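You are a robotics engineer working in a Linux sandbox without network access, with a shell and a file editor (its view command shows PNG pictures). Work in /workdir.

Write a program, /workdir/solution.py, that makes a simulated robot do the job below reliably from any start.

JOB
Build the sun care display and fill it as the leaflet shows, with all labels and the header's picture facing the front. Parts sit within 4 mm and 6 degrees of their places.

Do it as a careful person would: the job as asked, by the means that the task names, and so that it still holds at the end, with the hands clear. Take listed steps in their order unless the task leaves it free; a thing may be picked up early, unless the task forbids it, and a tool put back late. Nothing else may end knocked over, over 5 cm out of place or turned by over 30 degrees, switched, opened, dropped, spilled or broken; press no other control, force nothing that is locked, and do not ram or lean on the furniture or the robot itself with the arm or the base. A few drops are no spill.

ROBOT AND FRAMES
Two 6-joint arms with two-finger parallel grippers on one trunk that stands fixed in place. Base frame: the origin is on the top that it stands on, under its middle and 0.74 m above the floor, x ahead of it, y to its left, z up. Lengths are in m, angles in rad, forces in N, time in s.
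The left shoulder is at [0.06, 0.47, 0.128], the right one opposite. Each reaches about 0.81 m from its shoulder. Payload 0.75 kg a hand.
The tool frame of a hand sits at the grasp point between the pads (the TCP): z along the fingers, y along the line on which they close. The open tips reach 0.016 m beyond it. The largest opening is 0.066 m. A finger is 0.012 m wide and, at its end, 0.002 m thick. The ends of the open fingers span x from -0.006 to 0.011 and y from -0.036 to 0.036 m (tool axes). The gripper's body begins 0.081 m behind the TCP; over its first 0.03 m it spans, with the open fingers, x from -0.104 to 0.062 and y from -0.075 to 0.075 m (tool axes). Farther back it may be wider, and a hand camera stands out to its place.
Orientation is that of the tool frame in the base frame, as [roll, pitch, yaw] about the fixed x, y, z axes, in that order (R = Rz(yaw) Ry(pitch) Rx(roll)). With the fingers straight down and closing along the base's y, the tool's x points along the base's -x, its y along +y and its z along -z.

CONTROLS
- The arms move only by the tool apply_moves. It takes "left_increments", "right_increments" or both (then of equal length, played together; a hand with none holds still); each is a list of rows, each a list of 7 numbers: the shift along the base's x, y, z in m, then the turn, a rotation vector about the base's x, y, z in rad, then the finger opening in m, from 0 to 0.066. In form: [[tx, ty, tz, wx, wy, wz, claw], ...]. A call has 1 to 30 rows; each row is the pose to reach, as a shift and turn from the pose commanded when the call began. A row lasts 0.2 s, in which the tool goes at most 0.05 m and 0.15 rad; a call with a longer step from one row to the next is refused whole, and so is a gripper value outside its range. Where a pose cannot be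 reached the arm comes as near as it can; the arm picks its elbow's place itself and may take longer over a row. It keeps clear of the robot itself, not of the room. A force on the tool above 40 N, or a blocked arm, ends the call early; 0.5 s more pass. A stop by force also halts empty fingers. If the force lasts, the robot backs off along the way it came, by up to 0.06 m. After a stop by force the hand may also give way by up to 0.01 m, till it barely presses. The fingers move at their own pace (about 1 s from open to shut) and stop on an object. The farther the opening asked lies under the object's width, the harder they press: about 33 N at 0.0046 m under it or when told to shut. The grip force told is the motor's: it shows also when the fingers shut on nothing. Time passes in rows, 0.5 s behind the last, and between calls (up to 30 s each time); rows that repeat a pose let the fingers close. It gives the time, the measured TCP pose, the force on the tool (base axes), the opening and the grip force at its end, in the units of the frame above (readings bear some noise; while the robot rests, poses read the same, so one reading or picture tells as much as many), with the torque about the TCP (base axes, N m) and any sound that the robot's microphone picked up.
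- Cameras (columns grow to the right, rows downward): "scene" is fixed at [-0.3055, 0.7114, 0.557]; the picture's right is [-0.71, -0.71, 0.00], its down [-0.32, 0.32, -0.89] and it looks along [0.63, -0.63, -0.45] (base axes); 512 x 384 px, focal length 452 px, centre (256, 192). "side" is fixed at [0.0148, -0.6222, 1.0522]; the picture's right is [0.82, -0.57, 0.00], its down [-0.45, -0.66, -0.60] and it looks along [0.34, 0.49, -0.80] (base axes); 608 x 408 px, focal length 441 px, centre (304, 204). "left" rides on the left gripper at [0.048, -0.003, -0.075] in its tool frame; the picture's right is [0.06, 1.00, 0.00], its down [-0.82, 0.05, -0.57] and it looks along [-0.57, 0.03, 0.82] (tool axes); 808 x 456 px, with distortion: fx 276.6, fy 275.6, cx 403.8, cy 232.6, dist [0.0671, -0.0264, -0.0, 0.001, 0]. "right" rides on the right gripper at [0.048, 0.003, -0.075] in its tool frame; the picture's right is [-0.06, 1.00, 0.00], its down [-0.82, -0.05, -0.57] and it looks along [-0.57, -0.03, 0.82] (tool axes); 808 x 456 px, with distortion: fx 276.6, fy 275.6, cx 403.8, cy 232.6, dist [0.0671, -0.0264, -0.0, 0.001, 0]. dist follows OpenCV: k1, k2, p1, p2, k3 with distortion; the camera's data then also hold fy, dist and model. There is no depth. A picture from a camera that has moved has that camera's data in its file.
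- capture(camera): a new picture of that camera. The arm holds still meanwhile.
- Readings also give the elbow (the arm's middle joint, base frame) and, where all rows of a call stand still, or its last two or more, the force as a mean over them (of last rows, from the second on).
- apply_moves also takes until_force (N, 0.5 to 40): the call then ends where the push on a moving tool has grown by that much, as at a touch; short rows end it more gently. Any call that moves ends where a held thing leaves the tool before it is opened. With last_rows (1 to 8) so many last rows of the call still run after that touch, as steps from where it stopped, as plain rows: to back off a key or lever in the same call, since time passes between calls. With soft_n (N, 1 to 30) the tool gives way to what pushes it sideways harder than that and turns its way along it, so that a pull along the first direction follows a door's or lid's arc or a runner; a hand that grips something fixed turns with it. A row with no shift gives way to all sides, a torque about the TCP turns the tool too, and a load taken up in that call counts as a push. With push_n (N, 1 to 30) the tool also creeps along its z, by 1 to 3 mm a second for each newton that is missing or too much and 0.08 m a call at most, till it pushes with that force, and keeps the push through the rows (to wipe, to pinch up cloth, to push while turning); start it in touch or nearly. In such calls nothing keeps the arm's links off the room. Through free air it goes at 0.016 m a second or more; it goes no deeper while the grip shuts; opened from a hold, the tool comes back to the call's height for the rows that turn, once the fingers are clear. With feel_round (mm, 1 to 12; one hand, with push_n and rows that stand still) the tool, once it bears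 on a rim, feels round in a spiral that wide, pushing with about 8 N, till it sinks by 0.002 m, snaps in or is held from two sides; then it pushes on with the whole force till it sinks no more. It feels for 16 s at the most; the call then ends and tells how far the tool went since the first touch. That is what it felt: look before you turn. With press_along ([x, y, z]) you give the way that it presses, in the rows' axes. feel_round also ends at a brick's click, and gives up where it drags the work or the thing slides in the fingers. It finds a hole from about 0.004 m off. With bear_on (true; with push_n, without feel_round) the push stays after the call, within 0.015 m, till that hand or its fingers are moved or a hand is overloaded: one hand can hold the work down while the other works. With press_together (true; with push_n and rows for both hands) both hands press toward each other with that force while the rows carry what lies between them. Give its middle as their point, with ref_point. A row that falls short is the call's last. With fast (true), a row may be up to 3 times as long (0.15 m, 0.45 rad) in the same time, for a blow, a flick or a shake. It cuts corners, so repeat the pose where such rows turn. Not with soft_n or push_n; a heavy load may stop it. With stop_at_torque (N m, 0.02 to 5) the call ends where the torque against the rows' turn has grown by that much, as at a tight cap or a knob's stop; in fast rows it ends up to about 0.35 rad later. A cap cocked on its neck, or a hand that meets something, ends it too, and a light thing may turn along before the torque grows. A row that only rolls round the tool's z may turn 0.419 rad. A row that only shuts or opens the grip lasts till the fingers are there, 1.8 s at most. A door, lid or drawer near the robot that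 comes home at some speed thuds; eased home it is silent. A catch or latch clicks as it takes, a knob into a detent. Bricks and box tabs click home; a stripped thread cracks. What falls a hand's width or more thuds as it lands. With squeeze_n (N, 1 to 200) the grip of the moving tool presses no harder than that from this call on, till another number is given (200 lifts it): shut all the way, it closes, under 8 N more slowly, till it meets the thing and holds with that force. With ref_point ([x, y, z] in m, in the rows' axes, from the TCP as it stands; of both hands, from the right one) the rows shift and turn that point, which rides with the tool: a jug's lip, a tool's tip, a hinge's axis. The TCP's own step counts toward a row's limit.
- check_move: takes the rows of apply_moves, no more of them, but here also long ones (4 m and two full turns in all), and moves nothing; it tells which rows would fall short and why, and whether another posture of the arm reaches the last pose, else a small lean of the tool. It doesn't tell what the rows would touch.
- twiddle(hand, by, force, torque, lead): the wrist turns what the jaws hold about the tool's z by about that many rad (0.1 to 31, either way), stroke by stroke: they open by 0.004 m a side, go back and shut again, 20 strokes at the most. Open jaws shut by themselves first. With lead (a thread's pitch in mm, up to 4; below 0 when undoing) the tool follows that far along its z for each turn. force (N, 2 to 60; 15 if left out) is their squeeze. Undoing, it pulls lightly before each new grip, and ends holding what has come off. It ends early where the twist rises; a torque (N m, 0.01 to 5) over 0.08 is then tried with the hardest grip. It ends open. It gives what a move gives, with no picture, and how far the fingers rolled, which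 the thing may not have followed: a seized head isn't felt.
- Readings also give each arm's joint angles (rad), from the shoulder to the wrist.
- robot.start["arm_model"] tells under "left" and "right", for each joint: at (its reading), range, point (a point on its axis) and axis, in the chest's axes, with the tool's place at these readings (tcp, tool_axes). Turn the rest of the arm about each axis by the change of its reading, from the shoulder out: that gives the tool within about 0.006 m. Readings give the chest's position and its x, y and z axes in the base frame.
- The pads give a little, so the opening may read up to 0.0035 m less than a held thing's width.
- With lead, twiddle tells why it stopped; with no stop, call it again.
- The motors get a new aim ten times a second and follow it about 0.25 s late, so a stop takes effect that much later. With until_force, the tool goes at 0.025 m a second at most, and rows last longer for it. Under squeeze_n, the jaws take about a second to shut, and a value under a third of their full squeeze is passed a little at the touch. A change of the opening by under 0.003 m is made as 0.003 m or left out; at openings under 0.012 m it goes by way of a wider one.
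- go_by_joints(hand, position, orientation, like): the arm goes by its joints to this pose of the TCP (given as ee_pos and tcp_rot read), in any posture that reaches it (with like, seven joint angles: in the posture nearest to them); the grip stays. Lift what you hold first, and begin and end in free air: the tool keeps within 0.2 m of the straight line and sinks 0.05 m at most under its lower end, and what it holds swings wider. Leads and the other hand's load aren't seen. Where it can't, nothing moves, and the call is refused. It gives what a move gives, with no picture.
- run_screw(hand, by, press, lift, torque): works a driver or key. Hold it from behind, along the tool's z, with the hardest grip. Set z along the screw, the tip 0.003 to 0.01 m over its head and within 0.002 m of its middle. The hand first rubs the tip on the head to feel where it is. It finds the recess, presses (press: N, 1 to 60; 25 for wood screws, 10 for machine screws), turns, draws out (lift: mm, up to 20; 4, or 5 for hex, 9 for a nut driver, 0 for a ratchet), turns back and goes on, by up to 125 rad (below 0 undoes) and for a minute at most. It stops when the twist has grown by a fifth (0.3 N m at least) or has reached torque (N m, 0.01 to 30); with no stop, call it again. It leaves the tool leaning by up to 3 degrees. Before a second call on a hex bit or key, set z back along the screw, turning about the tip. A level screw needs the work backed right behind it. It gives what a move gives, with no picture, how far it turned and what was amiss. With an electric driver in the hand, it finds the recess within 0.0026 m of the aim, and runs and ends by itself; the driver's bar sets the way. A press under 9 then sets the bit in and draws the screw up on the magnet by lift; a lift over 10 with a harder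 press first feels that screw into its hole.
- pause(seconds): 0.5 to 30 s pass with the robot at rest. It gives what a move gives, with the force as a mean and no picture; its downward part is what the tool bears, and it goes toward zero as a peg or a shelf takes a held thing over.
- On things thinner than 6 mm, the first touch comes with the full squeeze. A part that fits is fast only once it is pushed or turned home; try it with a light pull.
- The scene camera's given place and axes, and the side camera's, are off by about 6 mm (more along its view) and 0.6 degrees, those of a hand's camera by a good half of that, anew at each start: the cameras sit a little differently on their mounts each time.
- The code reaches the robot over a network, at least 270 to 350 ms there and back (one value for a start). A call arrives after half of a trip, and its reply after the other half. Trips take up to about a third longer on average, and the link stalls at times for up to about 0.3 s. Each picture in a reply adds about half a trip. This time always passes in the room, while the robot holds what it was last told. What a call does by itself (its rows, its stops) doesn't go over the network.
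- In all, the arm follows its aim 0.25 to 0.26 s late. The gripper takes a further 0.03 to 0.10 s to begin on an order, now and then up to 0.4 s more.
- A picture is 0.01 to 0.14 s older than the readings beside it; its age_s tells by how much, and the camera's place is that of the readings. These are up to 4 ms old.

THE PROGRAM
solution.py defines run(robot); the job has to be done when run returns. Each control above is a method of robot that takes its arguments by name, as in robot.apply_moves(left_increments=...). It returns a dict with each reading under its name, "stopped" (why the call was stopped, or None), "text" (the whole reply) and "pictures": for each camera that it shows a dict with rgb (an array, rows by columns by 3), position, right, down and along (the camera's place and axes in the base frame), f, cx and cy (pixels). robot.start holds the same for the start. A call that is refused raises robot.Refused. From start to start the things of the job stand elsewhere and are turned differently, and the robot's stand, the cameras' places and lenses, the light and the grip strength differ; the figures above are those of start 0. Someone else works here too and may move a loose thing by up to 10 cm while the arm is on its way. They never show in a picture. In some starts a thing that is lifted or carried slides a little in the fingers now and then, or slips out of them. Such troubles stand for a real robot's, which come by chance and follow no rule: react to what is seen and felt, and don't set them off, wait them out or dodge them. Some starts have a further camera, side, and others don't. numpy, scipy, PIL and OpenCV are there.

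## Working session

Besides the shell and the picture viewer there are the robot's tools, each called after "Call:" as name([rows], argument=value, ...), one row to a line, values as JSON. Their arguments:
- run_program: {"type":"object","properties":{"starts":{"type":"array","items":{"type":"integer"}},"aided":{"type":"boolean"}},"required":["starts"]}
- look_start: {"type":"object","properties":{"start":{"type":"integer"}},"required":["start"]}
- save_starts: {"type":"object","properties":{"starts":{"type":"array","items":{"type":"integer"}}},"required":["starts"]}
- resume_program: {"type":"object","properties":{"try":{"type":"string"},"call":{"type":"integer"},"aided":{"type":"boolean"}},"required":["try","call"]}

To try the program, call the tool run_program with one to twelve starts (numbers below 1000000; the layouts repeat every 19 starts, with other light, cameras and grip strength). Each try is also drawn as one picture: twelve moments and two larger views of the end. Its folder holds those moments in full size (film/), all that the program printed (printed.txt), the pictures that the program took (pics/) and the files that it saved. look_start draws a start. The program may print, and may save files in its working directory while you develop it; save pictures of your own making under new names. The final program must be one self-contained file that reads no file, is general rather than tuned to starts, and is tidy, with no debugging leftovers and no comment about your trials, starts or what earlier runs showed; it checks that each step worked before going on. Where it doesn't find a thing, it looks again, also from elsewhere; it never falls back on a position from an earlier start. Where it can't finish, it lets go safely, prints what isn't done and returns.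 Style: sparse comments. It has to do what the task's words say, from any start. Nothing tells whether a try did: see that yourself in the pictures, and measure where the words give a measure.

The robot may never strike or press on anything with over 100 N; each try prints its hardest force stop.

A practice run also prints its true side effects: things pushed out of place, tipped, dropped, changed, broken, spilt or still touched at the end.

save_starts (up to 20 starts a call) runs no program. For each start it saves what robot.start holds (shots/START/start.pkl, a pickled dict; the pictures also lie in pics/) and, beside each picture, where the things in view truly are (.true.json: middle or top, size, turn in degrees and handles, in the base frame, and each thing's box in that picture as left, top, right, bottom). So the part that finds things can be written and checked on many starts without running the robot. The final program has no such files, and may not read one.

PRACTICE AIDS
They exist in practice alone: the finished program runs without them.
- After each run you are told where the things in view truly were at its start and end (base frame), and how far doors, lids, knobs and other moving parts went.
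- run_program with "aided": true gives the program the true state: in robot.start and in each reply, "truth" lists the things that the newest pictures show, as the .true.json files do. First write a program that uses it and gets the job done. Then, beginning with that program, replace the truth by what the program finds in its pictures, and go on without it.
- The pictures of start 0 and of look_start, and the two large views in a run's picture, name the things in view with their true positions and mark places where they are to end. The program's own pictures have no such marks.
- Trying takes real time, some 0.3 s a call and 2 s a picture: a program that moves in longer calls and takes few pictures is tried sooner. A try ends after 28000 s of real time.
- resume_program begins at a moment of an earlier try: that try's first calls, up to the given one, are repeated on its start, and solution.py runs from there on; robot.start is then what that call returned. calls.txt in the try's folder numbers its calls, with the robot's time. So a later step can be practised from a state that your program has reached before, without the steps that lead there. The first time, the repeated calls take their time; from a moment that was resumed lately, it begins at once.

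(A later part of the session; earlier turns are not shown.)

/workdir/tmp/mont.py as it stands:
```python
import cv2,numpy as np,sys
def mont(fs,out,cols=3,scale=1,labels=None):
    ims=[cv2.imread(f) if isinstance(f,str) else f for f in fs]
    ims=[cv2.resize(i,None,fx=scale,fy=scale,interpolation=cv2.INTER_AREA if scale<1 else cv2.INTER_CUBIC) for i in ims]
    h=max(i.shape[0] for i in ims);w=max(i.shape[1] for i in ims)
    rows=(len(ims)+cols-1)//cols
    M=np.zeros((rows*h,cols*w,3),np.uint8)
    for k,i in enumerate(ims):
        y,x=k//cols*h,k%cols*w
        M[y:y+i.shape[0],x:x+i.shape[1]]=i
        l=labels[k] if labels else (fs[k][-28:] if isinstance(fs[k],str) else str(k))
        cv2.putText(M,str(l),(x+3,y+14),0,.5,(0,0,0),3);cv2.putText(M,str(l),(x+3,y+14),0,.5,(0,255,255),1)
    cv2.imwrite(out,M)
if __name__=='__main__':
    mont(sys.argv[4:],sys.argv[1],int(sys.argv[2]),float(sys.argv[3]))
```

```bash
cd /workdir && cat src/i_plan.py src/j_hands.py
```

```text
# ---------------------------------------------------------------- choosing grips

BACK = 0.06
HOVER = 0.014
SLACK = 0.007
WAYS = np.array([(1, 1), (-1, 1), (1, -1), (-1, -1)])


class Seat:
    """Where a thing belongs: on which other, in what pose, and how deep it goes in."""

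    def __init__(self, thing, parent, place, depth, yaw=0.0):
        self.thing, self.parent, self.depth = thing, parent, depth * MM
        self.local = pose(np.array(place) * MM, rz(yaw * DEG))
        n = thing.kind.turns or 24
        self.variants = np.array([self.local @ pose(R=rz(2 * np.pi * k / n)) for k in range(n)])

    def error(self):
        """The thing's offset from the nearest pose that counts as right."""
        now = inv(self.parent.T) @ self.thing.T
        if self.thing.kind.turns == 0:
            return offset(self.local @ pose(R=rz(yaw_of(now))), now)
        return min((offset(local, now) for local in self.variants), key=lambda x: abs(x[5]))

    def filled(self):
        thing, x = self.thing, self.error()
        return (thing.parent is self.parent and thing.known and thing.faced and not thing.missed
                and np.hypot(*x[:2]) < 0.003 and abs(x[2]) < 0.0025 and np.abs(x[3:]).max() < 4 * DEG)


def entry(kind, way, depth, tip=1, lead=1):
    """A thing's pose over the mouth of its hole: tipped one way, held back against it, its lowest corner at a depth."""
    pitch, roll = way * tip * kind.tilt * DEG
    R = ry(pitch) @ rx(-roll)
    return pose(np.r_[-way * lead * kind.lead * MM, -depth - (kind.sole @ R[2]).min()], R)


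def backed_off(tools, distance):
    out = np.array(tools)
    out[..., :3, 3] += unit(0.5 * UP - out[..., :3, 2]) * distance
    return out


def prices(arm, kind, places, grips, depth=0.0, room=None, entering=False):
    """How awkward each grip is for an arm at each of a thing's poses; infinite if it does not work.

    Without a room, only the reach counts.
    """
    shape, tools = (len(places), len(grips)), (places[:, None] @ grips["pose"]).reshape(-1, 4, 4)
    own = (kind.shape.distance(apply_all(grips["pose"], BODY[:, :3])) - BODY[:, 3]).min(1)
    own, widths, costs = (np.tile(v, len(places)) for v in (own, grips["width"], grips["cost"]))
    lifted = [pose(UP * h) @ tools for h in (depth / 2 + 0.007, depth + HOVER + 0.006)]
    stages, strain = eased(np.stack([tools, *lifted, *(backed_off(tools, BACK * s) for s in (0.3, 0.6, 1))], 1), arm.shoulder)
    q, strain = angles(stages, arm.shoulder), strain / np.radians([3.5, 6, 10, 9, 12, 16])
    ok = within(q).all(1) & (np.ptp(q, axis=1).max(1) < 1) & (own > 0.003) & (strain < 1).all(1)
    q = np.nan_to_num(q)
    tight = np.maximum(1 - np.minimum(q - LOW, HIGH - q).min(1) / [0.05, 0.15, 0.35, 0.2, 0.15, 0.1], 0)
    price = np.where(ok, costs / 2 + (tight ** 2).sum(1) + 3 * (strain ** 2).sum(1) + 0.2 * q[:, 0, 3] ** 2, np.inf)
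    if entering:
        tipped = [places[:, None] @ pose(UP * depth) @ entry(kind, way, -0.006, 1.3) @ grips["pose"] for way in WAYS]
        price += np.array([9, 4, 1.5, 0.6, 0])[within(angles(np.array(tipped), arm.shoulder)).sum(0).ravel()]
    for width in np.unique(widths[ok]) if room else ():
        rows = np.flatnonzero(ok & (widths == width))
        balls = hand_balls(min(width + 2 * SLACK, OPEN))
        for part in np.array_split(rows, 1 + len(rows) // 300):
            gap, low = (v.reshape(len(part), -1).min(1) for v in room.clearance(q[part].reshape(-1, 6), balls)[:2])
            gap = np.min([gap, own[part], room.clearance(q[part, -1], hand_balls(OPEN))[0]], axis=0)
            crowding = 4 * np.maximum(1 - gap / 0.016, 0) ** 2 + 10 * (gap < 0.003)
            price[part] += np.where((gap > 0) & (low > 0), crowding, np.inf)
    return price.reshape(shape)


def cheapest(grips, price, most):
    index = np.argsort(price)[:min(np.isfinite(price).sum(), most)]
    return grips[index], price[index]


class Planner(Cell):
    """Plans are tuples of a price, an arm, a grip, a seat (None for the table) and the pose in it."""

    def __init__(self, robot):
        super().__init__(robot)
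        add, plinth, self.table = self.add, self.plinth, None
        self.holder, self.stand, self.header, self.topper, self.shelf = map(add, (HOLDER, STAND, HEADER, TOPPER, SHELF))
        self.supports = add(SUPPORT), add(SUPPORT)
        self.scenery = add(LEAFLET), add(BALL)
        for support, x in zip(self.supports, (-90, -30)):
            support.home = Seat(support, self.holder, (x, 0, 8), 14, 90)
        self.topper.home = Seat(self.topper, self.holder, (65, 0, 14), 8)
        self.header.home = Seat(self.header, self.stand, (0, 0, 6), 16)
        # The leaflet's steps, in its order.
        self.seats = [Seat(support, plinth, (x, 28, 12), 14, 90) for support, x in zip(self.supports, (118, -118))]
        self.seats += [Seat(self.shelf, plinth, (0, 28, 66), 17), Seat(self.header, plinth, (0, 70, 6.4), 19.6),
                       Seat(self.topper, self.header, (0, 0, 178.2), 26.8)]
        self.seats += [Seat(add(kind), self.shelf, (x, 0, 4), 10) for kind, x in ((GREEN, -72), (CARTON, 0), (WHITE, 72))]
        self.seats += [Seat(add(kind), plinth, (x, -44, 14), 12) for kind, x in zip(TUBES + [BALM] * 2, (-62, 0, 62, -122, 122))]

    def rooms(self, thing, moved=None):
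        return {arm: Room(arm, self.bodies([thing], moved=moved)) for arm in self.arms}

    def foresee(self, seat):
        """The poses that will have changed by the time that a seat's turn has come."""
        moved = {}
        for s in self.seats[:self.seats.index(seat)]:
            if s.thing.parent is not s.parent:
                moved[s.thing] = moved.get(s.parent, s.parent.T) @ s.local
        return moved

    def takes(self, thing, rooms):
        """For each arm the best grips for taking a thing as it stands, with their prices."""
        kind, takes = thing.kind, {}
        for arm in self.arms:
            price = prices(arm, kind, thing.T[None], kind.grips, thing.depth, rooms[arm])[0]
            for who, grip in thing.failed:
                price[(kind.grips == grip) & (who is arm)] += 1.5
            takes[arm] = cheapest(kind.grips, price, 200 if kind.turns else 40)
        return takes

    def straight_in(self, seat, takes, rooms, extra=0.0):
        """The best plan for bringing a thing into a seat in one go."""
        best, places = (np.inf,), seat.parent.T @ seat.variants
        for arm, (grips, price) in takes.items():
            if len(grips):
                total = extra + price + prices(arm, seat.thing.kind, places, grips, seat.depth, rooms[arm], True)
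                v, g = np.unravel_index(total.argmin(), total.shape)
                if total[v, g] < best[0]:
                    best = total[v, g], arm, grips[g], seat, seat.variants[v]
        return best

    def by_way_of_table(self, seat, takes, rooms):
        """The best plan for setting a thing on a free spot, from which it can be taken anew when its turn has come."""
        kind, moved = seat.thing.kind, self.foresee(seat)
        later, goals = self.rooms(seat.thing, moved), moved.get(seat.parent, seat.parent.T) @ seat.variants[:2]
        ends = {arm: cheapest(kind.grips, prices(arm, kind, goals, kind.grips, seat.depth, later[arm], True).min(0), 16)
                for arm in self.arms}
        rests = kind.rests[1:] if seat.thing.T[2, 2] < -0.7 and len(kind.rests) > 1 else kind.rests[:1]
        rests = [pose(-UP * apply(rest, kind.hull)[:, 2].min()) @ rest for rest in rests]
        spots = lattice(np.arange(0.13, 0.56, 0.03), np.arange(-0.6, 0.5, 0.03), np.arange(12) * np.pi / 6)
        spots = spots[self.table.distance(spots * [1, 1, 0]) < -0.015]
        places = np.array([pose([x, y, 0], rz(yaw)) @ rest for x, y, yaw in spots for rest in rests])
        gap = rooms[self.right].gaps(apply_all(places, thinned(kind.hull, 0.025)), 0).min(1)
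        places, crowd = places[gap > 0.02], 2 * (1 - gap[gap > 0.02] / Room.REACH) ** 2
        for now, then in (({}, {}), (rooms, later)):
            first, second = ({arm: price[:24] + prices(arm, kind, places, grips[:24], 0.0, room.get(arm))
                              for arm, (grips, price) in leg.items() if len(grips) * len(places)}
                             for leg, room in ((takes, now), (ends, then)))
            if not first:
                return (np.inf,)
            total = crowd + np.hstack(list(first.values())).min(1)
            total += np.hstack([*second.values(), np.full((len(total), 1), 12)]).min(1)
            keep = np.argsort(total + (0 if now else self.rng.random(len(total))))[:60]
            places, crowd = places[keep], crowd[keep]
        arm = min(first, key=lambda a: first[a][keep[0]].min())
        return total[keep[0]] + 2, arm, takes[arm][0][first[arm][keep[0]].argmin()], None, places[0]

    def plan(self, seat, aside=False, takes=None):
        """What to do next for a seat; aside, only where to keep its thing for the time being."""
        thing, rooms = seat.thing, self.rooms(seat.thing)
        takes = takes or self.takes(thing, rooms)
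        plans = [self.straight_in(seat, takes, rooms) if thing.faced and not aside else (np.inf,)]
        if plans[0][0] > 6 and thing.kind in (SUPPORT, HEADER):
            stops = [thing.home] * (thing.parent is not thing.home.parent)
            stops += [self.seats[1]] * (seat is self.seats[0] and thing.parent is not self.plinth)
            plans += [self.straight_in(stop, takes, rooms, 4) for stop in stops]
        elif plans[0][0] > 6:
            plans.append(self.by_way_of_table(seat, takes, rooms))
        best = min(plans, key=lambda plan: plan[0])
        if not np.isfinite(best[0]):
            raise Trouble(f"there is no grip for the {thing.kind.name}")
        return best

    def gets_shut_in(self, seat):
        """Whether the display will be in the way of taking a thing."""
        now, then = (min(price.min(initial=99) for _, price in self.takes(seat.thing, self.rooms(seat.thing, moved)).values())
                     for moved in (None, self.foresee(seat)))
        return then > now + 2.5


# ---------------------------------------------------------------- handling things

PRESS = 0.004
# How far a thing may have slid in the fingers: at rest, after a push, and at worst.
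SLIDES = spread([0.3, 0.1, 0.4], [0.2, 0.5, 0.2]), spread([0.8, 0.2, 1.2], [0.6, 1.5, 0.6]), spread([4, 0.3, 7], [2, 9, 3])


class Hands(Planner):
    def pick(self, arm, thing, grip):
        kind, width, root, planned = thing.kind, grip["width"], thing.parent or thing, thing.T

        def tool(back):
            return backed_off(thing.T @ grip["pose"], back)

        self.park(arm.other)
        self.go(arm, arm.solve(tool(BACK)))
        root.loosen(BUMPED * (root.parent is None))
        seen = self.look(arm, *dict.fromkeys((root, thing)))[1]
        moved = offset(planned, thing.T)
        if seen[-1] is False or np.linalg.norm(moved[:3]) > 0.008 or np.linalg.norm(moved[3:]) > 10 * DEG:
            raise Trouble(f"the {kind.name} is not where it was")
        arm.line(tool(0.03), jaw=width + 2 * SLACK + 0.01 * (kind is HEADER))
        arm.settle(tool(0.03), PAD, (1.8, 1.8, 3))
        arm.line(tool(0), speed=0.2)
        if self.look(arm, thing)[1][0] is False:
            raise Trouble(f"the {kind.name} is not between the fingers")
        arm.settle(tool(0), PAD, (1.2, 1.2, 1.5))
        if kind in (SUPPORT, TOPPER) and not thing.standing:
            arm.line(shifted(tool(0), -0.003 * UP), speed=0.06, free=False)
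        arm.set_jaw(0, squeeze_n=kind.squeeze)
        if not max(width - 0.006, 0.001) < arm.gap < min(width + 0.006, OPEN - 0.002):
            raise Trouble(f"the fingers did not close on the {kind.name}")
        # Closing centres the thing and squares it with the pads.
        held = self.belief.relate(arm.wrist, thing)[0]
        spot = apply(held @ grip["pose"], PAD)
        held = pose(spot * [1, 0, 1], turn(np.cross(held[:3, :3] @ grip["pose"][:3, 1], Y_AXIS))) @ pose(-spot) @ held
        A = adjoint(inv(held) @ pose(PAD))
        thing.put(arm.wrist, held, A @ spread([1, 0.5, 1], [1.5, 2.5, 2]) @ A.T)
        arm.load, arm.grip = thing, grip
        rise, thing.depth = planned[:3, 2] * (thing.depth + HOVER + 0.005) if thing.depth else UP * 0.02, 0.0
        arm.line(shifted(arm.tool, rise), speed=0.15)
        self.check_hold(arm, also=[root] * (root is not thing))

    def check_hold(self, arm, watcher=None, also=(), pressed=False):
        """Sees how a thing lies in the fingers, which it may have slid in."""
        thing = arm.load
        if not arm.holding:
            raise Trouble(f"the {thing.kind.name} has slipped out")
        A = adjoint(inv(thing.local) @ pose(PAD))
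        view = self.look(watcher or arm, *also)[0]
        thing.loosen(A @ SLIDES[pressed] @ A.T)
        found = self.track(view, thing)
        if found is False:
            thing.loosen(A @ SLIDES[2] @ A.T)
            found = self.track(view, thing, least=45)
        return found

    def withdraw(self, arm, gap):
        arm.set_jaw(gap + 0.012)
        if Room(arm, self.bodies()).clearance(arm.q, hand_balls(OPEN))[0][0] < 0.03:
            arm.line(backed_off(arm.tool, BACK), speed=0.25)
        arm.set_jaw(OPEN)

    def let_go(self, arm, parent, depth):
        thing, arm.load = arm.load, None
        thing.hang_on(parent)
        thing.depth = depth
        self.withdraw(arm, arm.gap)

    def put_down(self, arm, place):
        thing = arm.load

        def tool(height):
            return shifted(place, UP * height) @ inv(thing.local)

        def height():
            return apply(thing.T, thing.kind.shape.corners)[:, 2].min()

        self.go(arm, arm.solve(tool(HOVER + 0.006)))
        self.check_hold(arm)
        arm.line(tool(0.005), speed=0.15)
        for press in (0.001, 0.003, 0.005):
            before = height()
            arm.line(tool(-press), speed=0.06, free=False)
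            if height() < 0.001 or before - 0.0005 < height() < 0.003:
                break
        self.let_go(arm, None, 0.0)
        thing.put(None, *((upright(thing.T, 0), ON_TABLE) if thing.standing else (thing.T, spread(3, 5))))
        thing.tried = []

    def enter(self, arm, seat, local, way, measure):
        """Sets a corner of the held thing's foot into its hole, slides it against the walls and rights it."""
        thing = arm.load

        def tool(*step):
            return seat.parent.T @ local @ pose(UP * seat.depth) @ entry(thing.kind, way, *step) @ inv(thing.local)

        def depths():
            return seat.depth - apply(inv(seat.parent.T @ local) @ thing.T, thing.kind.sole)[:, 2]

        def press(*steps):
            arm.line(*(tool(*step) for step in steps), speed=0.06, free=False)
            measure(arm.other, True)

        arm.line(tool(-0.006), speed=0.15)
        measure(arm)
        measure(arm.other)
        arm.settle(tool(-0.006), thing.local[:3, 3], (1.5, 1.5, 4))
        press((PRESS - 0.001,), (PRESS + 0.001, 1, np.array([1, -1.3])))
        for k in range(4):
            if depths().min() > 0.001:
                break
            if k == 3 or depths().max() < 0.0015 and (k or not way.any()):
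                return False
            press((max(depths().max(), 0) + PRESS + 0.001 * (k + 1), [1, 0.5], np.array([-1 - k / 2, -0.5])))
        stalls = 0
        while stalls < 4 and depths().mean() < seat.depth - 0.0012 - 0.0004 * stalls:
            before = depths().mean()
            goal = min(before + 0.014, seat.depth + 0.002 + 0.0005 * stalls)
            press(*[(goal, k / 4, -k / 2) for k in (1, -1) if stalls > 1], (goal, 0, 0))
            stalls = stalls + 1 if depths().mean() < before + 0.002 else 0
        return depths().mean() > seat.depth - 0.003

    def ways(self, arm, seat, local):
        """The ways to tip the held thing into its hole that the arm has room for, the roomiest first."""
        thing, found = arm.load, []
        room, mouth = Room(arm, self.bodies([thing], arm)), seat.parent.T @ local @ pose(UP * seat.depth)
        for way in WAYS:
            tools = [mouth @ entry(thing.kind, way, depth, 1.15) @ inv(thing.local) for depth in (-0.007, 0.008)]
            q = angles(np.array(tools), arm.shoulder)
            gap = room.clearance(q, hand_balls(arm.gap))[0].min() if within(q).all() else 0
            if gap > 0.002:
                found.append((-min(gap, 0.008), len(found), way))
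        return [np.zeros(2)] * (not thing.kind.snug or not found) + [way for *_, way in sorted(found)]

    def insert(self, arm, seat, local):
        """Puts the held thing into a seat while the other hand's camera watches."""
        thing, parent, watcher = arm.load, seat.parent, arm.other
        keys = thing.kind.sole * ([0, 0, 1] if thing.kind.round else 1)
        keys = np.vstack([keys, keys + 0.03 * UP])
        around = [parent.parent, parent] if parent.parent else [parent]

        def tool(height):
            return parent.T @ local @ pose(UP * (seat.depth + height)) @ inv(thing.local)

        def measure(camera, pressed=False):
            return self.check_hold(arm, camera, around, pressed)

        def post_watcher():
            seated = tool(-seat.depth)
            avoid = [body for T in (seated, backed_off(seated, BACK)) for body in arm_bodies(arm, arm.nearest(T))]
            for attempt in range(4):
                q = self.viewpoint(watcher, thing, parent, keys, avoid=avoid)
                if q is not None and self.go(watcher, q, needed=False) and measure(watcher) and not parent.missed:
                    if attempt or np.diag(self.belief.doubt(parent, thing))[:2].max() < (0.45 * MM) ** 2:
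                        return

        self.go(arm, arm.solve(tool(HOVER)))
        around[0].loosen(BUMPED / 4)
        measure(arm)
        for attempt in range(9):
            if attempt % 3 == 0:
                post_watcher()
            if all(t.missed for t in around):
                raise Trouble(f"the {parent.kind.name} is not where it was")
            ways = self.ways(arm, seat, local)
            if self.enter(arm, seat, local, ways[attempt % len(ways)], measure):
                break
            arm.line(shifted(arm.tool, UP * max(tool(0.008)[2, 3] - arm.tool[2, 3], 0.008)), speed=0.1)
        else:
            raise Trouble(f"the {thing.kind.name} does not go in")
        self.let_go(arm, parent, seat.depth)
        thing.loosen(IN_SLOT)
        thing.missed = not any([self.look(camera, *around, thing)[1][-1] for camera in (watcher, arm)])

    def set_aside(self, arm):
        """Puts a held thing where it can be taken anew."""
        thing = arm.load
        arm.line(shifted(arm.tool, UP * 0.03), speed=0.15)
        self.check_hold(arm)
        grip = np.array([(inv(thing.local), arm.gap, 0)], GRIP)
        seat = next(seat for seat in self.seats if seat.thing is thing)
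        _, _, _, goal, local = self.plan(seat, True, {arm: (grip, np.zeros(1))})
        self.insert(arm, goal, local) if goal else self.put_down(arm, local)

    def free_hands(self):
        for arm in self.arms:
            if arm.load:
                arm.set_jaw(0)
            if arm.holding:
                self.set_aside(arm)
            elif arm.load:
                thing, arm.load = arm.load, None
                thing.hang_on(None)
                self.withdraw(arm, arm.grip["width"])
                thing.known, thing.fallen = False, True
            elif arm.jaw < OPEN:
                self.withdraw(arm, arm.gap)
```

```bash
cd /workdir && cat src/k_job.py; cat dev/tail.py; cat dev/lib.py; cat tmp/ed.py
```

```text
# ---------------------------------------------------------------- the job

class Job(Hands):
    def __init__(self, robot):
        super().__init__(robot)
        self.done = []

    def search(self, thing, views, near=None):
        if near is not None and self.found_seated(thing, views):
            return True
        kept = [t for t in self.things if t.home and t.home.parent is thing and (t.parent is thing or self.table is None)]
        if thing is self.stand:
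            found = kept and super().search(self.header, views)
            if found:
                thing.put(None, upright(self.header.T, 0), ON_TABLE)
                thing.known, thing.missed = True, False
        else:
            found = super().search(thing, views, near)
        for t in kept if found else ():
            t.put(thing, t.home.local, IN_SLOT)
            t.known, t.missed, t.depth = True, False, t.home.depth
        return found

    def found_seated(self, thing, views):
        """Whether a lost thing shows in its seat, or in the slot that it came from."""
        yaw = yaw_of(thing.T)
        for seat in [s for s in (*self.seats, thing.home) if s and s.thing is thing]:
            T = pose((seat.parent.T @ seat.local)[:3, 3], rz(yaw))
            fits = [self.fit_at(view, thing.kind, T, 4 * IN_SLOT) for view in views]
            if sum(1 for fit in fits if fit and fit.share > 0.75) > max(1, fits.count(False)):
                thing.put(seat.parent, inv(seat.parent.T) @ T, 4 * IN_SLOT)
                thing.known, thing.missed, thing.fallen, thing.depth = True, False, False, seat.depth
                return True
        return False

    def take_stock(self):
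        views = []
        for arm in self.arms:
            arm.follow([arm.q - [0, 0.22, 0, 0, 0, 0]], 0.6, OPEN)
        for arm in self.arms:
            self.go(arm, self.survey_pose(arm, 0, 0.3, 0, 0))
            self.calibrate(arm)
        for arm in self.arms:
            views += self.survey(arm, SURVEY[arm.hand])
            self.park(arm)
        parts = [self.holder, self.shelf, *(seat.thing for seat in self.seats[5:])]
        for attempt in range(5):
            for thing in (self.stand, *self.scenery, *parts):
                if self.plinth.known and not thing.known:
                    self.search(thing, views)
            missing = [t for t in (self.plinth, self.stand, *parts) if not t.known]
            if not missing:
                feet = [t.middle for t in (self.stand, *parts)] + [arm.shoulder for arm in self.arms]
                self.table = Solid([[x, y, z] for x, y, _ in feet for z in (-1, 1)])
                return
            arm = self.left if (missing[0] in (self.holder, self.stand)) != (attempt == 2) else self.right
            views += self.survey(arm, self.rng.uniform([-20, 0.18, -30, 0], [70, 0.48, 140, 20], (4, 4)))
            self.park(arm)
        raise Trouble("not found: " + ", ".join(t.kind.name for t in missing))

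    def inspect(self, thing):
        """Looks at a thing from near by until its place and its front are known. Returns the last picture."""
        def wish(eyes):
            ways = unit(apply(inv(thing.T), eyes) - thing.kind.shape.middle)
            if thing.faced:
                return 0
            if thing.kind.patch and not thing.kind.round:
                return 4 * np.minimum(-ways[:, 1] if thing.fallen else np.abs(ways[:, 1]), 0.75)
            fresh = np.ones(len(eyes))
            for eye in thing.tried:
                fresh = np.minimum(fresh, (1 - unit(ways[:, :2]) @ unit(apply(inv(thing.T), eye)[:2])) / 1.3)
            return 5 * fresh + 3 * np.minimum(np.hypot(*ways[:, :2].T), 0.8)

        misses = 0
        for attempt in range(10):
            if not thing.known:
                self.relocate(thing)
            root, arm = thing.parent or thing, self.left if thing.middle[1] > 0.03 else self.right
            arm = arm.other if attempt % 4 == 3 else arm
            self.park(arm.other)
            root.loosen(BUMPED * (root.parent is None))
            q = self.viewpoint(arm, thing, wish=wish)
            if q is None or not self.go(arm, q, needed=False):
                continue
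            view, seen = self.look(arm, *dict.fromkeys((root, thing)))
            if seen[-1] and (thing.faced or not thing.standing and attempt > 1):
                self.watch(view, thing)
                return view
            misses = misses + 1 if seen[-1] is False or seen[-1] is None and seen[0] is False else 0
            if misses > (thing.parent is not None and seen[0] is not False):
                self.relocate(root if seen[0] is False and root.parent is None else thing)
                misses = 0
        raise Trouble(f"the {thing.kind.name} cannot be made out")

    def find_strays(self):
        """Finds the things again that were dropped, or that were not seen where they had been."""
        for thing in sorted(self.things, key=lambda t: t.known):
            if thing not in self.scenery and (thing.missed or not thing.known):
                thing.missed = False
                self.inspect(thing)

    def install(self, seat, aside=False):
        thing, trouble = seat.thing, "it does not sit right"
        for _ in range(12):
            try:
                self.free_hands()
                self.find_strays()
                self.inspect(thing)
                if seat.filled():
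                    return
                self.find_strays()
                _, arm, grip, goal, local = self.plan(seat, aside)
                thing.failed.append((arm, grip))
                self.pick(arm, thing, grip)
                self.insert(arm, goal, local) if goal else self.put_down(arm, local)
                thing.failed.clear()
                if aside or seat.filled():
                    return
            except Trouble as error:
                trouble = error
        raise Trouble(f"the {thing.kind.name} is not in its place: {trouble}")

    def review(self):
        """Looks the display over once more. Returns the seats that are not filled as they should be."""
        seats = self.seats[2:]
        unseen = [seat.thing for seat in seats]
        for thing in unseen:
            thing.loosen(IN_SLOT)
        while unseen:
            view = self.inspect(unseen.pop())
            unseen = [thing for thing in unseen if not self.track(view, thing)]
        return [seat for seat in seats if not seat.filled()]

    def work(self):
        self.take_stock()
        for seat in self.seats[len(self.done):]:
            if seat.thing is self.header:
                for later in self.seats[5:]:
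                    if self.gets_shut_in(later):
                        self.install(later, aside=True)
            self.install(seat)
            self.done.append(seat)
        for seat in self.review():
            self.done.remove(seat)
            self.install(seat)
            self.done.append(seat)

    def leave(self):
        for _ in range(3):
            try:
                self.free_hands()
                for arm in self.arms:
                    self.park(arm)
                return
            except Trouble as trouble:
                print("While clearing the hands:", trouble)


def run(robot):
    job = Job(robot)
    try:
        job.work()
    except Trouble as trouble:
        left = [seat.thing.kind.name for seat in job.seats if seat not in job.done]
        print(f"Stopped because {trouble}. Not done:", ", ".join(left) or "the last check")
    job.leave()


# ================= development only
import pickle as _pk, time as _time, traceback as _tb, os as _os, json as _json
_CFG = _json.load(open('/workdir/tmp/cfg.json')) if _os.path.exists('/workdir/tmp/cfg.json') else {}
_NAME = {'plinth': 'display plinth', 'part holder': 'slotted part', 'board holder': 'slotted board', 'shelf': 'display shelf', 'carton': 'cooling',
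         'lip balm': 'lip', 'support': 'shelf support', 'topper': 'sun topper'}
class _D:
    rec = []; fits = []; out = None; t = 0; calls = 0; pics = 0; truth = []; job = None; depth = 0; last = {}
def _f(x, d=1): return '[' + ' '.join(f'{v:.{d}f}' for v in np.ravel(x)) + ']'
def note(*a):
    _D.out.write(f'{_D.calls:4d} {_D.t:6.1f} ' + ' ' * _D.depth + ' '.join(map(str, a)) + '\n'); _D.out.flush()
class _Spy:
    def __init__(s, r): s.r = r; s.start = r.start; s.Refused = r.Refused; _D.truth = r.start.get('truth', [])
    def __getattr__(s, n):
        def f(**k):
            try: m = getattr(s.r, n)(**k)
            except s.Refused as e:
                _D.rec.append((n, k, str(e))); _D.calls += 1; note('REFUSED', n, e); raise
            _D.calls += 1; _D.t = m.get('t', _D.t) or _D.t; _D.truth = m.get('truth') or _D.truth; _D.pics += n == 'capture'
            if 'left_ee_pos' in m: _D.last = m
            _moved(m.get('truth') or [])
            c = dict(m); c['pictures'] = {h: {a: b for a, b in p.items() if a != 'rgb'} for h, p in (m.get('pictures') or {}).items()}
            _D.rec.append((n, k, c))
            extra = [l for l in m['text'].split('\n') if l.strip() and not l.startswith(('left_', 'right_', 't:', 'chest', 'taken')) and 'allow a turn' not in l]
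            if extra and n != 'capture': note('TEXT', n, ' / '.join(extra)[:300])
            return m
        return f
_seen = {}
def _moved(truth):
    for t in truth:
        if t['name'].startswith(('lip', 'shelf support')): continue
        old = _seen.get(t['name']); _seen[t['name']] = t
        held = _D.job and any(a.load and t['name'].startswith(_NAME.get(a.load.kind.name, a.load.kind.name.split()[0])) for a in _D.job.arms)
        if old and not held and np.linalg.norm(np.subtract(old['centre'], t['centre'])) > 0.006: note('MOVED', t['name'], old['centre'], old['yaw'], t['centre'], t['yaw'], t['tilt'])
def _terr(thing):
    k = thing.kind; c = [t for t in _D.truth if t['name'].startswith(_NAME.get(k.name, k.name.split()[0]))]
    if not c or not thing.known: return ''
    m = thing.middle; t = min(c, key=lambda t: np.linalg.norm(m - t['centre']))
    dy = wrap((yaw_of(thing.T) - (t['yaw'] + 90 * (k is SUPPORT)) * DEG) * (k.turns or 0)) / (k.turns or 1) / DEG
    return f"err{_f((m - t['centre']) / MM)} {dy:.1f}d lean {lean_of(thing.T) / DEG:.1f}/{t['tilt']}"
def _spy(cls, name, before=None, after=None):
    if not hasattr(cls, name): return
    old = getattr(cls, name)
    def new(s, *a, **k):
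        if before: note(before(s, *a, **k)); _D.depth += 1
        try: o = old(s, *a, **k)
        except Trouble as e:
            if not hasattr(e, 'told'): e.told = 1; note('TROUBLE', e, '/'.join(f.name for f in _tb.extract_tb(e.__traceback__) if f.name != 'new'))
            raise
        finally: _D.depth -= bool(before)
        if after:
            t = after(s, o, *a, **k)
            if t: note(t)
        return o
    setattr(cls, name, new)
def _nm(x):
    if isinstance(x, Arm): return x.hand[0].upper()
    if isinstance(x, Thing): return x.kind.name
    if isinstance(x, Seat): return x.thing.kind.name
    return str(x) if isinstance(x, (int, float, np.integer, str)) else ''
_oldview = Arm.view
def _view(s, p): v = _oldview(s, p); v.n = _D.pics; v.mount = s.camera.local; v.gap = s.gap; v.lens = s.lens.x; return v
Arm.view = _view
_oldfind = View.find
def _find(s, shape, X, doubt, bl=()):
    f = _oldfind(s, shape, X, doubt, bl); _D.fit = f; _D.X = X; return f
View.find = _find
_oldfit = Cell.fit
def _fit(s, view, kind, X, *a, **k):
    _D.fit = None; o = _oldfit(s, view, kind, X, *a, **k); f = _D.fit
    _D.fits.append(dict(n=view.n, hand=view.arm.hand, kind=kind.name, exp=X, X=f.X if f else None, ok=bool(o), lens=view.lens, mount=view.mount, gap=view.gap, share=f.share if f else 0))
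    _D.said = (f'n{f.count} s{f.share:.2f} u{f.surprise:.1f} d{_f(offset(X, f.X) / [MM, MM, MM, DEG, DEG, DEG])}' if f else '')
    return o
Cell.fit = _fit
_spy(Cell, 'track', None, lambda s, o, v, t, *a, **k: f"#{v.n}{_nm(v.arm)} {_nm(t)} {o} {_D.said} {_terr(t)}{'' if t.faced else ' unfaced'} {_where(t.parent.arm) if isinstance(t.parent, JointErrors) else ''}")
_spy(Job, 'search', None, lambda s, o, t, *a, **k: f"search {_nm(t)} {o} {_f(t.middle / MM, 0)} {_terr(t)}")
for _n in ('install', 'inspect', 'pick', 'insert', 'put_down', 'let_go', 'relocate', 'take_stock', 'park', 'set_aside', 'review', 'enter', 'leave'):
    _spy(Job, _n, lambda s, *a, _n=_n, **k: _n.upper() + ' ' + ' '.join(map(_nm, a)) + (_f(a[3], 0) if _n == 'enter' else ''))
def _plan(s, o, seat, *a, **k):
    G = o[2]['pose']
    return f"plan {o[0]:.1f} {_nm(o[1])} w{o[2]['width'] / MM:.0f} spot{_f(apply(G, PAD) / MM, 0)} z{_f(G[:3, 2], 2)} {'STAGE ' + _f(o[4][:2, 3] / MM, 0) if o[3] is None else '' if o[3] is seat else 'STOPOVER'}"
_spy(Job, 'plan', None, _plan)
_spy(Job, 'install', None, lambda s, o, seat, *a, **k: f"seated {_nm(seat)} {seat.filled()} {_f(seat.error() / UNITS)} {_terr(seat.thing)}")
_START = _os.getcwd().split('start')[-1]
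_DROP = list(_CFG.get('drop', {}).get(_START, []))
_oldgo = Cell.go
def _go(s, arm, q, *a, **k):
    hit = [d for d in _DROP if arm.load and s.seats[d[0]].thing is arm.load]
    if not hit: return _oldgo(s, arm, q, *a, **k)
    _DROP.remove(hit[0]); old = arm.play
    def play(aims, *a, **k):
        del arm.play; n = max(1, int(len(aims) * hit[0][1])); note('INDUCED DROP', _f(arm.pose_at(aims[n])[:3, 3] / MM, 0))
        old(aims[:n]); old([aims[n]] * 3, min(arm.gap + 0.012, OPEN)); old([aims[n]], 0.0); return 'the held thing left the tool'
    arm.play = play
    return _oldgo(s, arm, q, *a, **k)
Cell.go = _go
def _line(s, o, *Ts, **k):
    T = Ts[-1]; p = s.load.local[:3, 3] if s.load else PAD
    return f"{'line' if k.get('free', 1) else 'press'} {_nm(s)} miss{_f((apply(s.tool, p) - apply(T, p)) / MM)} {_where(s)} F{_f(_D.last[s.hand + '_contact_force'], 0)}"
_spy(Arm, 'line', None, _line)
def _where(s):
    j = _D.job; t = s.load
    if not t: return ''
    seat = [x for x in j.seats if x.thing is t][0]; x = seat.error() / UNITS; x[2] -= seat.depth / MM
    x[2] += 0; return 'at' + _f(x) if abs(x[:3]).max() < 50 else f'z {t.T[2, 3] / MM:.1f}'
_spy(Arm, 'creep', None, lambda s, o, steps: f"{'wiggle' if len(steps) > 20 else 'creep'} {_nm(s)} {_f(np.sum(steps, 0) / MM, 0) if len(steps) <= 20 else ''} {_where(s)} F{_f(_D.last[s.hand + '_contact_force'], 0)} {o or ''}")
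_spy(Arm, 'set_jaw', None, lambda s, o, j, **k: f"jaw {_nm(s)} {j / MM:.1f} -> {s.gap / MM:.1f} {_D.last[s.hand + '_grip_force']}N {o or ''}")
_spy(Cell, 'go', None, lambda s, o, arm, q, *a, **k: f"go {_nm(arm)} {_f(arm.tool[:3, 3] / MM, 0)} q{_f(q, 2)} miss{_f((arm.tool[:3, 3] - arm.pose_at(q)[:3, 3]) / MM)}")
_KINDS = {k.name: k for v in list(globals().values()) for k in (v if isinstance(v, list) else [v]) if isinstance(k, Kind)}
class _P(_pk.Pickler):
    def persistent_id(s, o):
        if isinstance(o, _Spy): return 'robot', 0
        if isinstance(o, Kind): return 'kind', o.name
        if isinstance(o, type) and globals().get(o.__name__) is o and o.__module__ == Kind.__module__: return 'class', o.__name__
def _load(path, robot):
    class U(_pk.Unpickler):
        def persistent_load(s, p): return robot if p[0] == 'robot' else _KINDS[p[1]] if p[0] == 'kind' else globals()[p[1]]
    return U(open(path, 'rb')).load()
def _save(job, tag):
    keep = [a.sample for a in job.arms]
    for a in job.arms:
        a.sample = v = object.__new__(View); v.__dict__.update({k: x for k, x in keep[job.arms.index(a)].__dict__.items() if k not in ('rgb', 'image', 'light', 'ridges', 'bare', 'paints')})
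    with open(f'ck_{_D.calls}.pkl', 'wb') as f: _P(f).dump((job, _D.calls, _D.pics))
    for a, v in zip(job.arms, keep): a.sample = v
    note('CHECKPOINT', tag)
class _Stop(BaseException): pass
_oldinstall = Job.install
def _install(s, seat, *a, **k):
    if not _D.depth and not _CFG.get('nock'): _save(s, _nm(seat))
    if s.seats.index(seat) >= _CFG.get('upto', 99): raise _Stop
    return _oldinstall(s, seat, *a, **k)
Job.install = _install
_oldpatch = Cell.read_patch
def _verdict():
    log = open('log.txt').read()
    return ' '.join(f'{w}:{log.count(w)}' for w in ('TROUBLE', 'ENTER', 'RELOCATE', 'left the tool;', 'INDUCED'))
_oldinit, _oldrun = Job.__init__, run
def _init(s, robot):
    if robot.start.get('t', 0) > 0.5 or 'arm_model' not in robot.start:
        job, _D.calls, _D.pics = _load(_CFG['resume'], robot); _D.first = _D.pics
        s.__dict__.update(job.__dict__); Job.take_stock = lambda s: None; s.left.other, s.right.other = s.right, s.left; exec(_CFG.get('fix', ''), globals(), dict(s=s))
    else: _oldinit(s, robot)
    _D.job = s
Job.__init__ = _init
def run(robot):
    _D.out = open('log.txt', 'w'); _D.first = 0; t0 = _time.process_time()
    start = dict(robot.start); start['pictures'] = {h: p for h, p in start.get('pictures', {}).items() if h in SIDE}
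    try: _oldrun(_Spy(robot))
    except _Stop: pass
    except Exception as e:
        note(_tb.format_exc()); print('CRASH', repr(e)[:200], '/'.join(f'{f.name}' for f in _tb.extract_tb(e.__traceback__) if f.name != 'new'))
    for t in _D.job.things: note('END', _nm(t), _f(t.middle / MM), _terr(t))
    print(_verdict(), f'calls {_D.calls} pics {_D.pics} t {_D.t:.0f} cpu {_time.process_time() - t0:.0f} done {len(_D.job.done)}')
    if not _CFG.get('norec'): _pk.dump(dict(start=start, rec=_D.rec, fits=_D.fits, first=_D.first), open('rec.pkl', 'wb'))
import sys,glob,os,pickle,time,json
os.environ['OMP_NUM_THREADS']=os.environ['OPENBLAS_NUM_THREADS']='1'
for f in sorted(glob.glob('/workdir/src/*.py')): exec(compile(open(f).read(),f,'exec'))
sys.path[:0]=['/workdir/tmp','/workdir/dev']
from mont import mont
np.set_printoptions(precision=2,suppress=True,linewidth=200)
KINDS={k.name:k for v in list(globals().values()) for k in (v if isinstance(v,list) else [v]) if isinstance(k,Kind)}
class Rec:
    def __init__(s,d):
        s.d=d=d if d.startswith('/') else glob.glob(f'/workdir/runs/{d}')[0];s.__dict__.update(pickle.load(open(d+'/rec.pkl','rb')))
        s.caps=[r for r in s.rec if r[0]=='capture']
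        s.before=[];last=s.start
        for r in s.rec:
            if r[0]=='capture': s.before.append(last)
            elif 'left_ee_pos' in r[2] and not isinstance(r[2],str): last=r[2]
        s.files=[f for f in sorted(glob.glob(d+'/pics/*.png'),key=lambda f:int(os.path.basename(f).split('_')[0]))][-len(s.caps):]
    def picture(s,n):
        k=n-s.first-1;h=s.caps[k][1]['camera'];assert h in s.files[k]
        return dict(s.caps[k][2]['pictures'][h],rgb=cv2.imread(s.files[k])[:,:,::-1].copy())
class Diverged(BaseException): pass
class Replay:
    class Refused(Exception): pass
    def __init__(s,rec,k=0,n=None): s.R=rec;s.start=rec.start;s.k=k;s.n=rec.first if n is None else n
    def __getattr__(s,name):
        def f(**kw):
            if s.k>=len(s.R.rec) or s.R.rec[s.k][0]!=name: raise Diverged(f'{s.k} {name}')
            m=s.R.rec[s.k][2];s.k+=1
            if isinstance(m,str): raise s.Refused(m)
            if name=='capture': s.n+=1;m=dict(m,pictures={kw['camera']:s.R.picture(s.n)})
            return m
        return f
def overlay(R,n,z=1.0,kinds=None,crop=None,size=400,marks=True):
    p=R.picture(n);fs=[f for f in R.fits if f['n']==n and (not kinds or any(f['kind'].startswith(k) for k in kinds))]
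    v=View(p,fs[0]['lens'] if fs else np.zeros(3))
    if fs: mask_fingers(v,fs[0]['mount'],fs[0]['gap'])
    if crop and fs:
        f=fs[-1];X=f['X'] if f['X'] is not None else f['exp'];sh=KINDS[f['kind']].shape
        c=apply(X,sh.middle*[1,1,crop[1]]);px=v.project(c);h=crop[0]*MM*277/c[2];z=size/2/h;o=px+h;W=H=size
    else: o=v.size-1.;W,H=(v.size*z).astype(int)
    im=cv2.warpAffine(v.rgb[:,:,::-1].copy(),np.array([[-1/z,0,o[0]],[0,-1/z,o[1]]]),(W,H),flags=cv2.INTER_CUBIC|cv2.WARP_INVERSE_MAP)
    for f in fs if marks else ():
        sh=KINDS[f['kind']].shape
        for X,fitted in([(f['X'],1)] if f['ok'] else [(f['exp'],0),(f['X'],1)]):
            if X is None: continue
            i,px,nn,sg=v.trace(sh,X)
            if not len(i): continue
            g,st=v.edges(px,nn,sg,1.5)
            for a,ok in zip((o-px)*z,(st>3.5)&(abs(g)<.9)): cv2.circle(im,tuple(int(round(x*8)) for x in a),6,((0,255,0) if ok else (0,0,255)) if fitted else (255,0,255),-1,cv2.LINE_AA,3)
    return im
def sag(q,sh=np.zeros(3)):
    T, elbow, wrist = (v[0] for v in frames(q, sh))
    out = np.array([np.cos(q[0]), np.sin(q[0]), 0])
    e, w, t = ((p - sh) @ out for p in (elbow, wrist, T[:3, 3]))
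    return np.array([0,2.8*(3.9 * e + 4.4 * (e + w) + 3.9 * (w + t)), 2.4*(4.4 * (w - e) + 3.9 * (w + t - 2 * e)),0,0,0])*1e-3
def load_ck(path,robot=None):
    class U(pickle.Unpickler):
        def persistent_load(s,p): return robot if p[0]=='robot' else KINDS[p[1]] if p[0]=='kind' else globals()[p[1]]
    return U(open(path,'rb')).load()
def last_ck(d): return load_ck(max(glob.glob(d+'/ck_*.pkl'),key=lambda f:int(f.split('_')[-1][:-4])))[0]
def job_at(R,call):
    f=max((f for f in glob.glob(R.d+'/ck_*.pkl') if int(f.split('_')[-1][:-4])<=call),key=lambda f:int(f.split('_')[-1][:-4]))
    job=load_ck(f)[0]
    return job
def view_at(R,job,n):
    k=n-R.first-1;h=R.caps[k][1]['camera'];arm=getattr(job,h);m=R.before[k]
    arm.reading=angles(pose(m[h+'_ee_pos'],Rotation.from_euler('xyz',m[h+'_tcp_rot']).as_matrix()),arm.shoulder);arm.gap=m[h+'_finger_gap']
    v=arm.view(R.picture(n));v.n=n;v.truth=R.caps[k][2].get('truth');return v
def draw(v,items,centre=None,half=.09,size=300):
    C=v.arm.camera_at(v.reading);c=apply(inv(C),centre);px=v.project(c);h=half*277/max(c[2],.05);z=size/2/h;o=px+h
    im=cv2.warpAffine(v.rgb[:,:,::-1].copy(),np.array([[-1/z,0,o[0]],[0,-1/z,o[1]]]),(size,size),flags=cv2.INTER_CUBIC|cv2.WARP_INVERSE_MAP)
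    for kind,T,col in items:
        for a in (o-v.trace(kind.shape,inv(C)@T)[1])*z: cv2.circle(im,tuple(int(round(x*8)) for x in a),6,col,-1,cv2.LINE_AA,3)
    return im
class F:
    def __init__(s,p): s.p='/workdir/'+p;s.s=open(s.p).read()
    def rep(s,a,b,n=1):
        assert s.s.count(a)==n,(s.s.count(a),a)
        s.s=s.s.replace(a,b);s.w();return s
    def cut(s,a,b,new):
        i=s.s.index(a);j=s.s.index(b,i) if b else len(s.s);s.s=s.s[:i]+new+s.s[j:];s.w();return s
    def w(s): open(s.p,'w').write(s.s)
```

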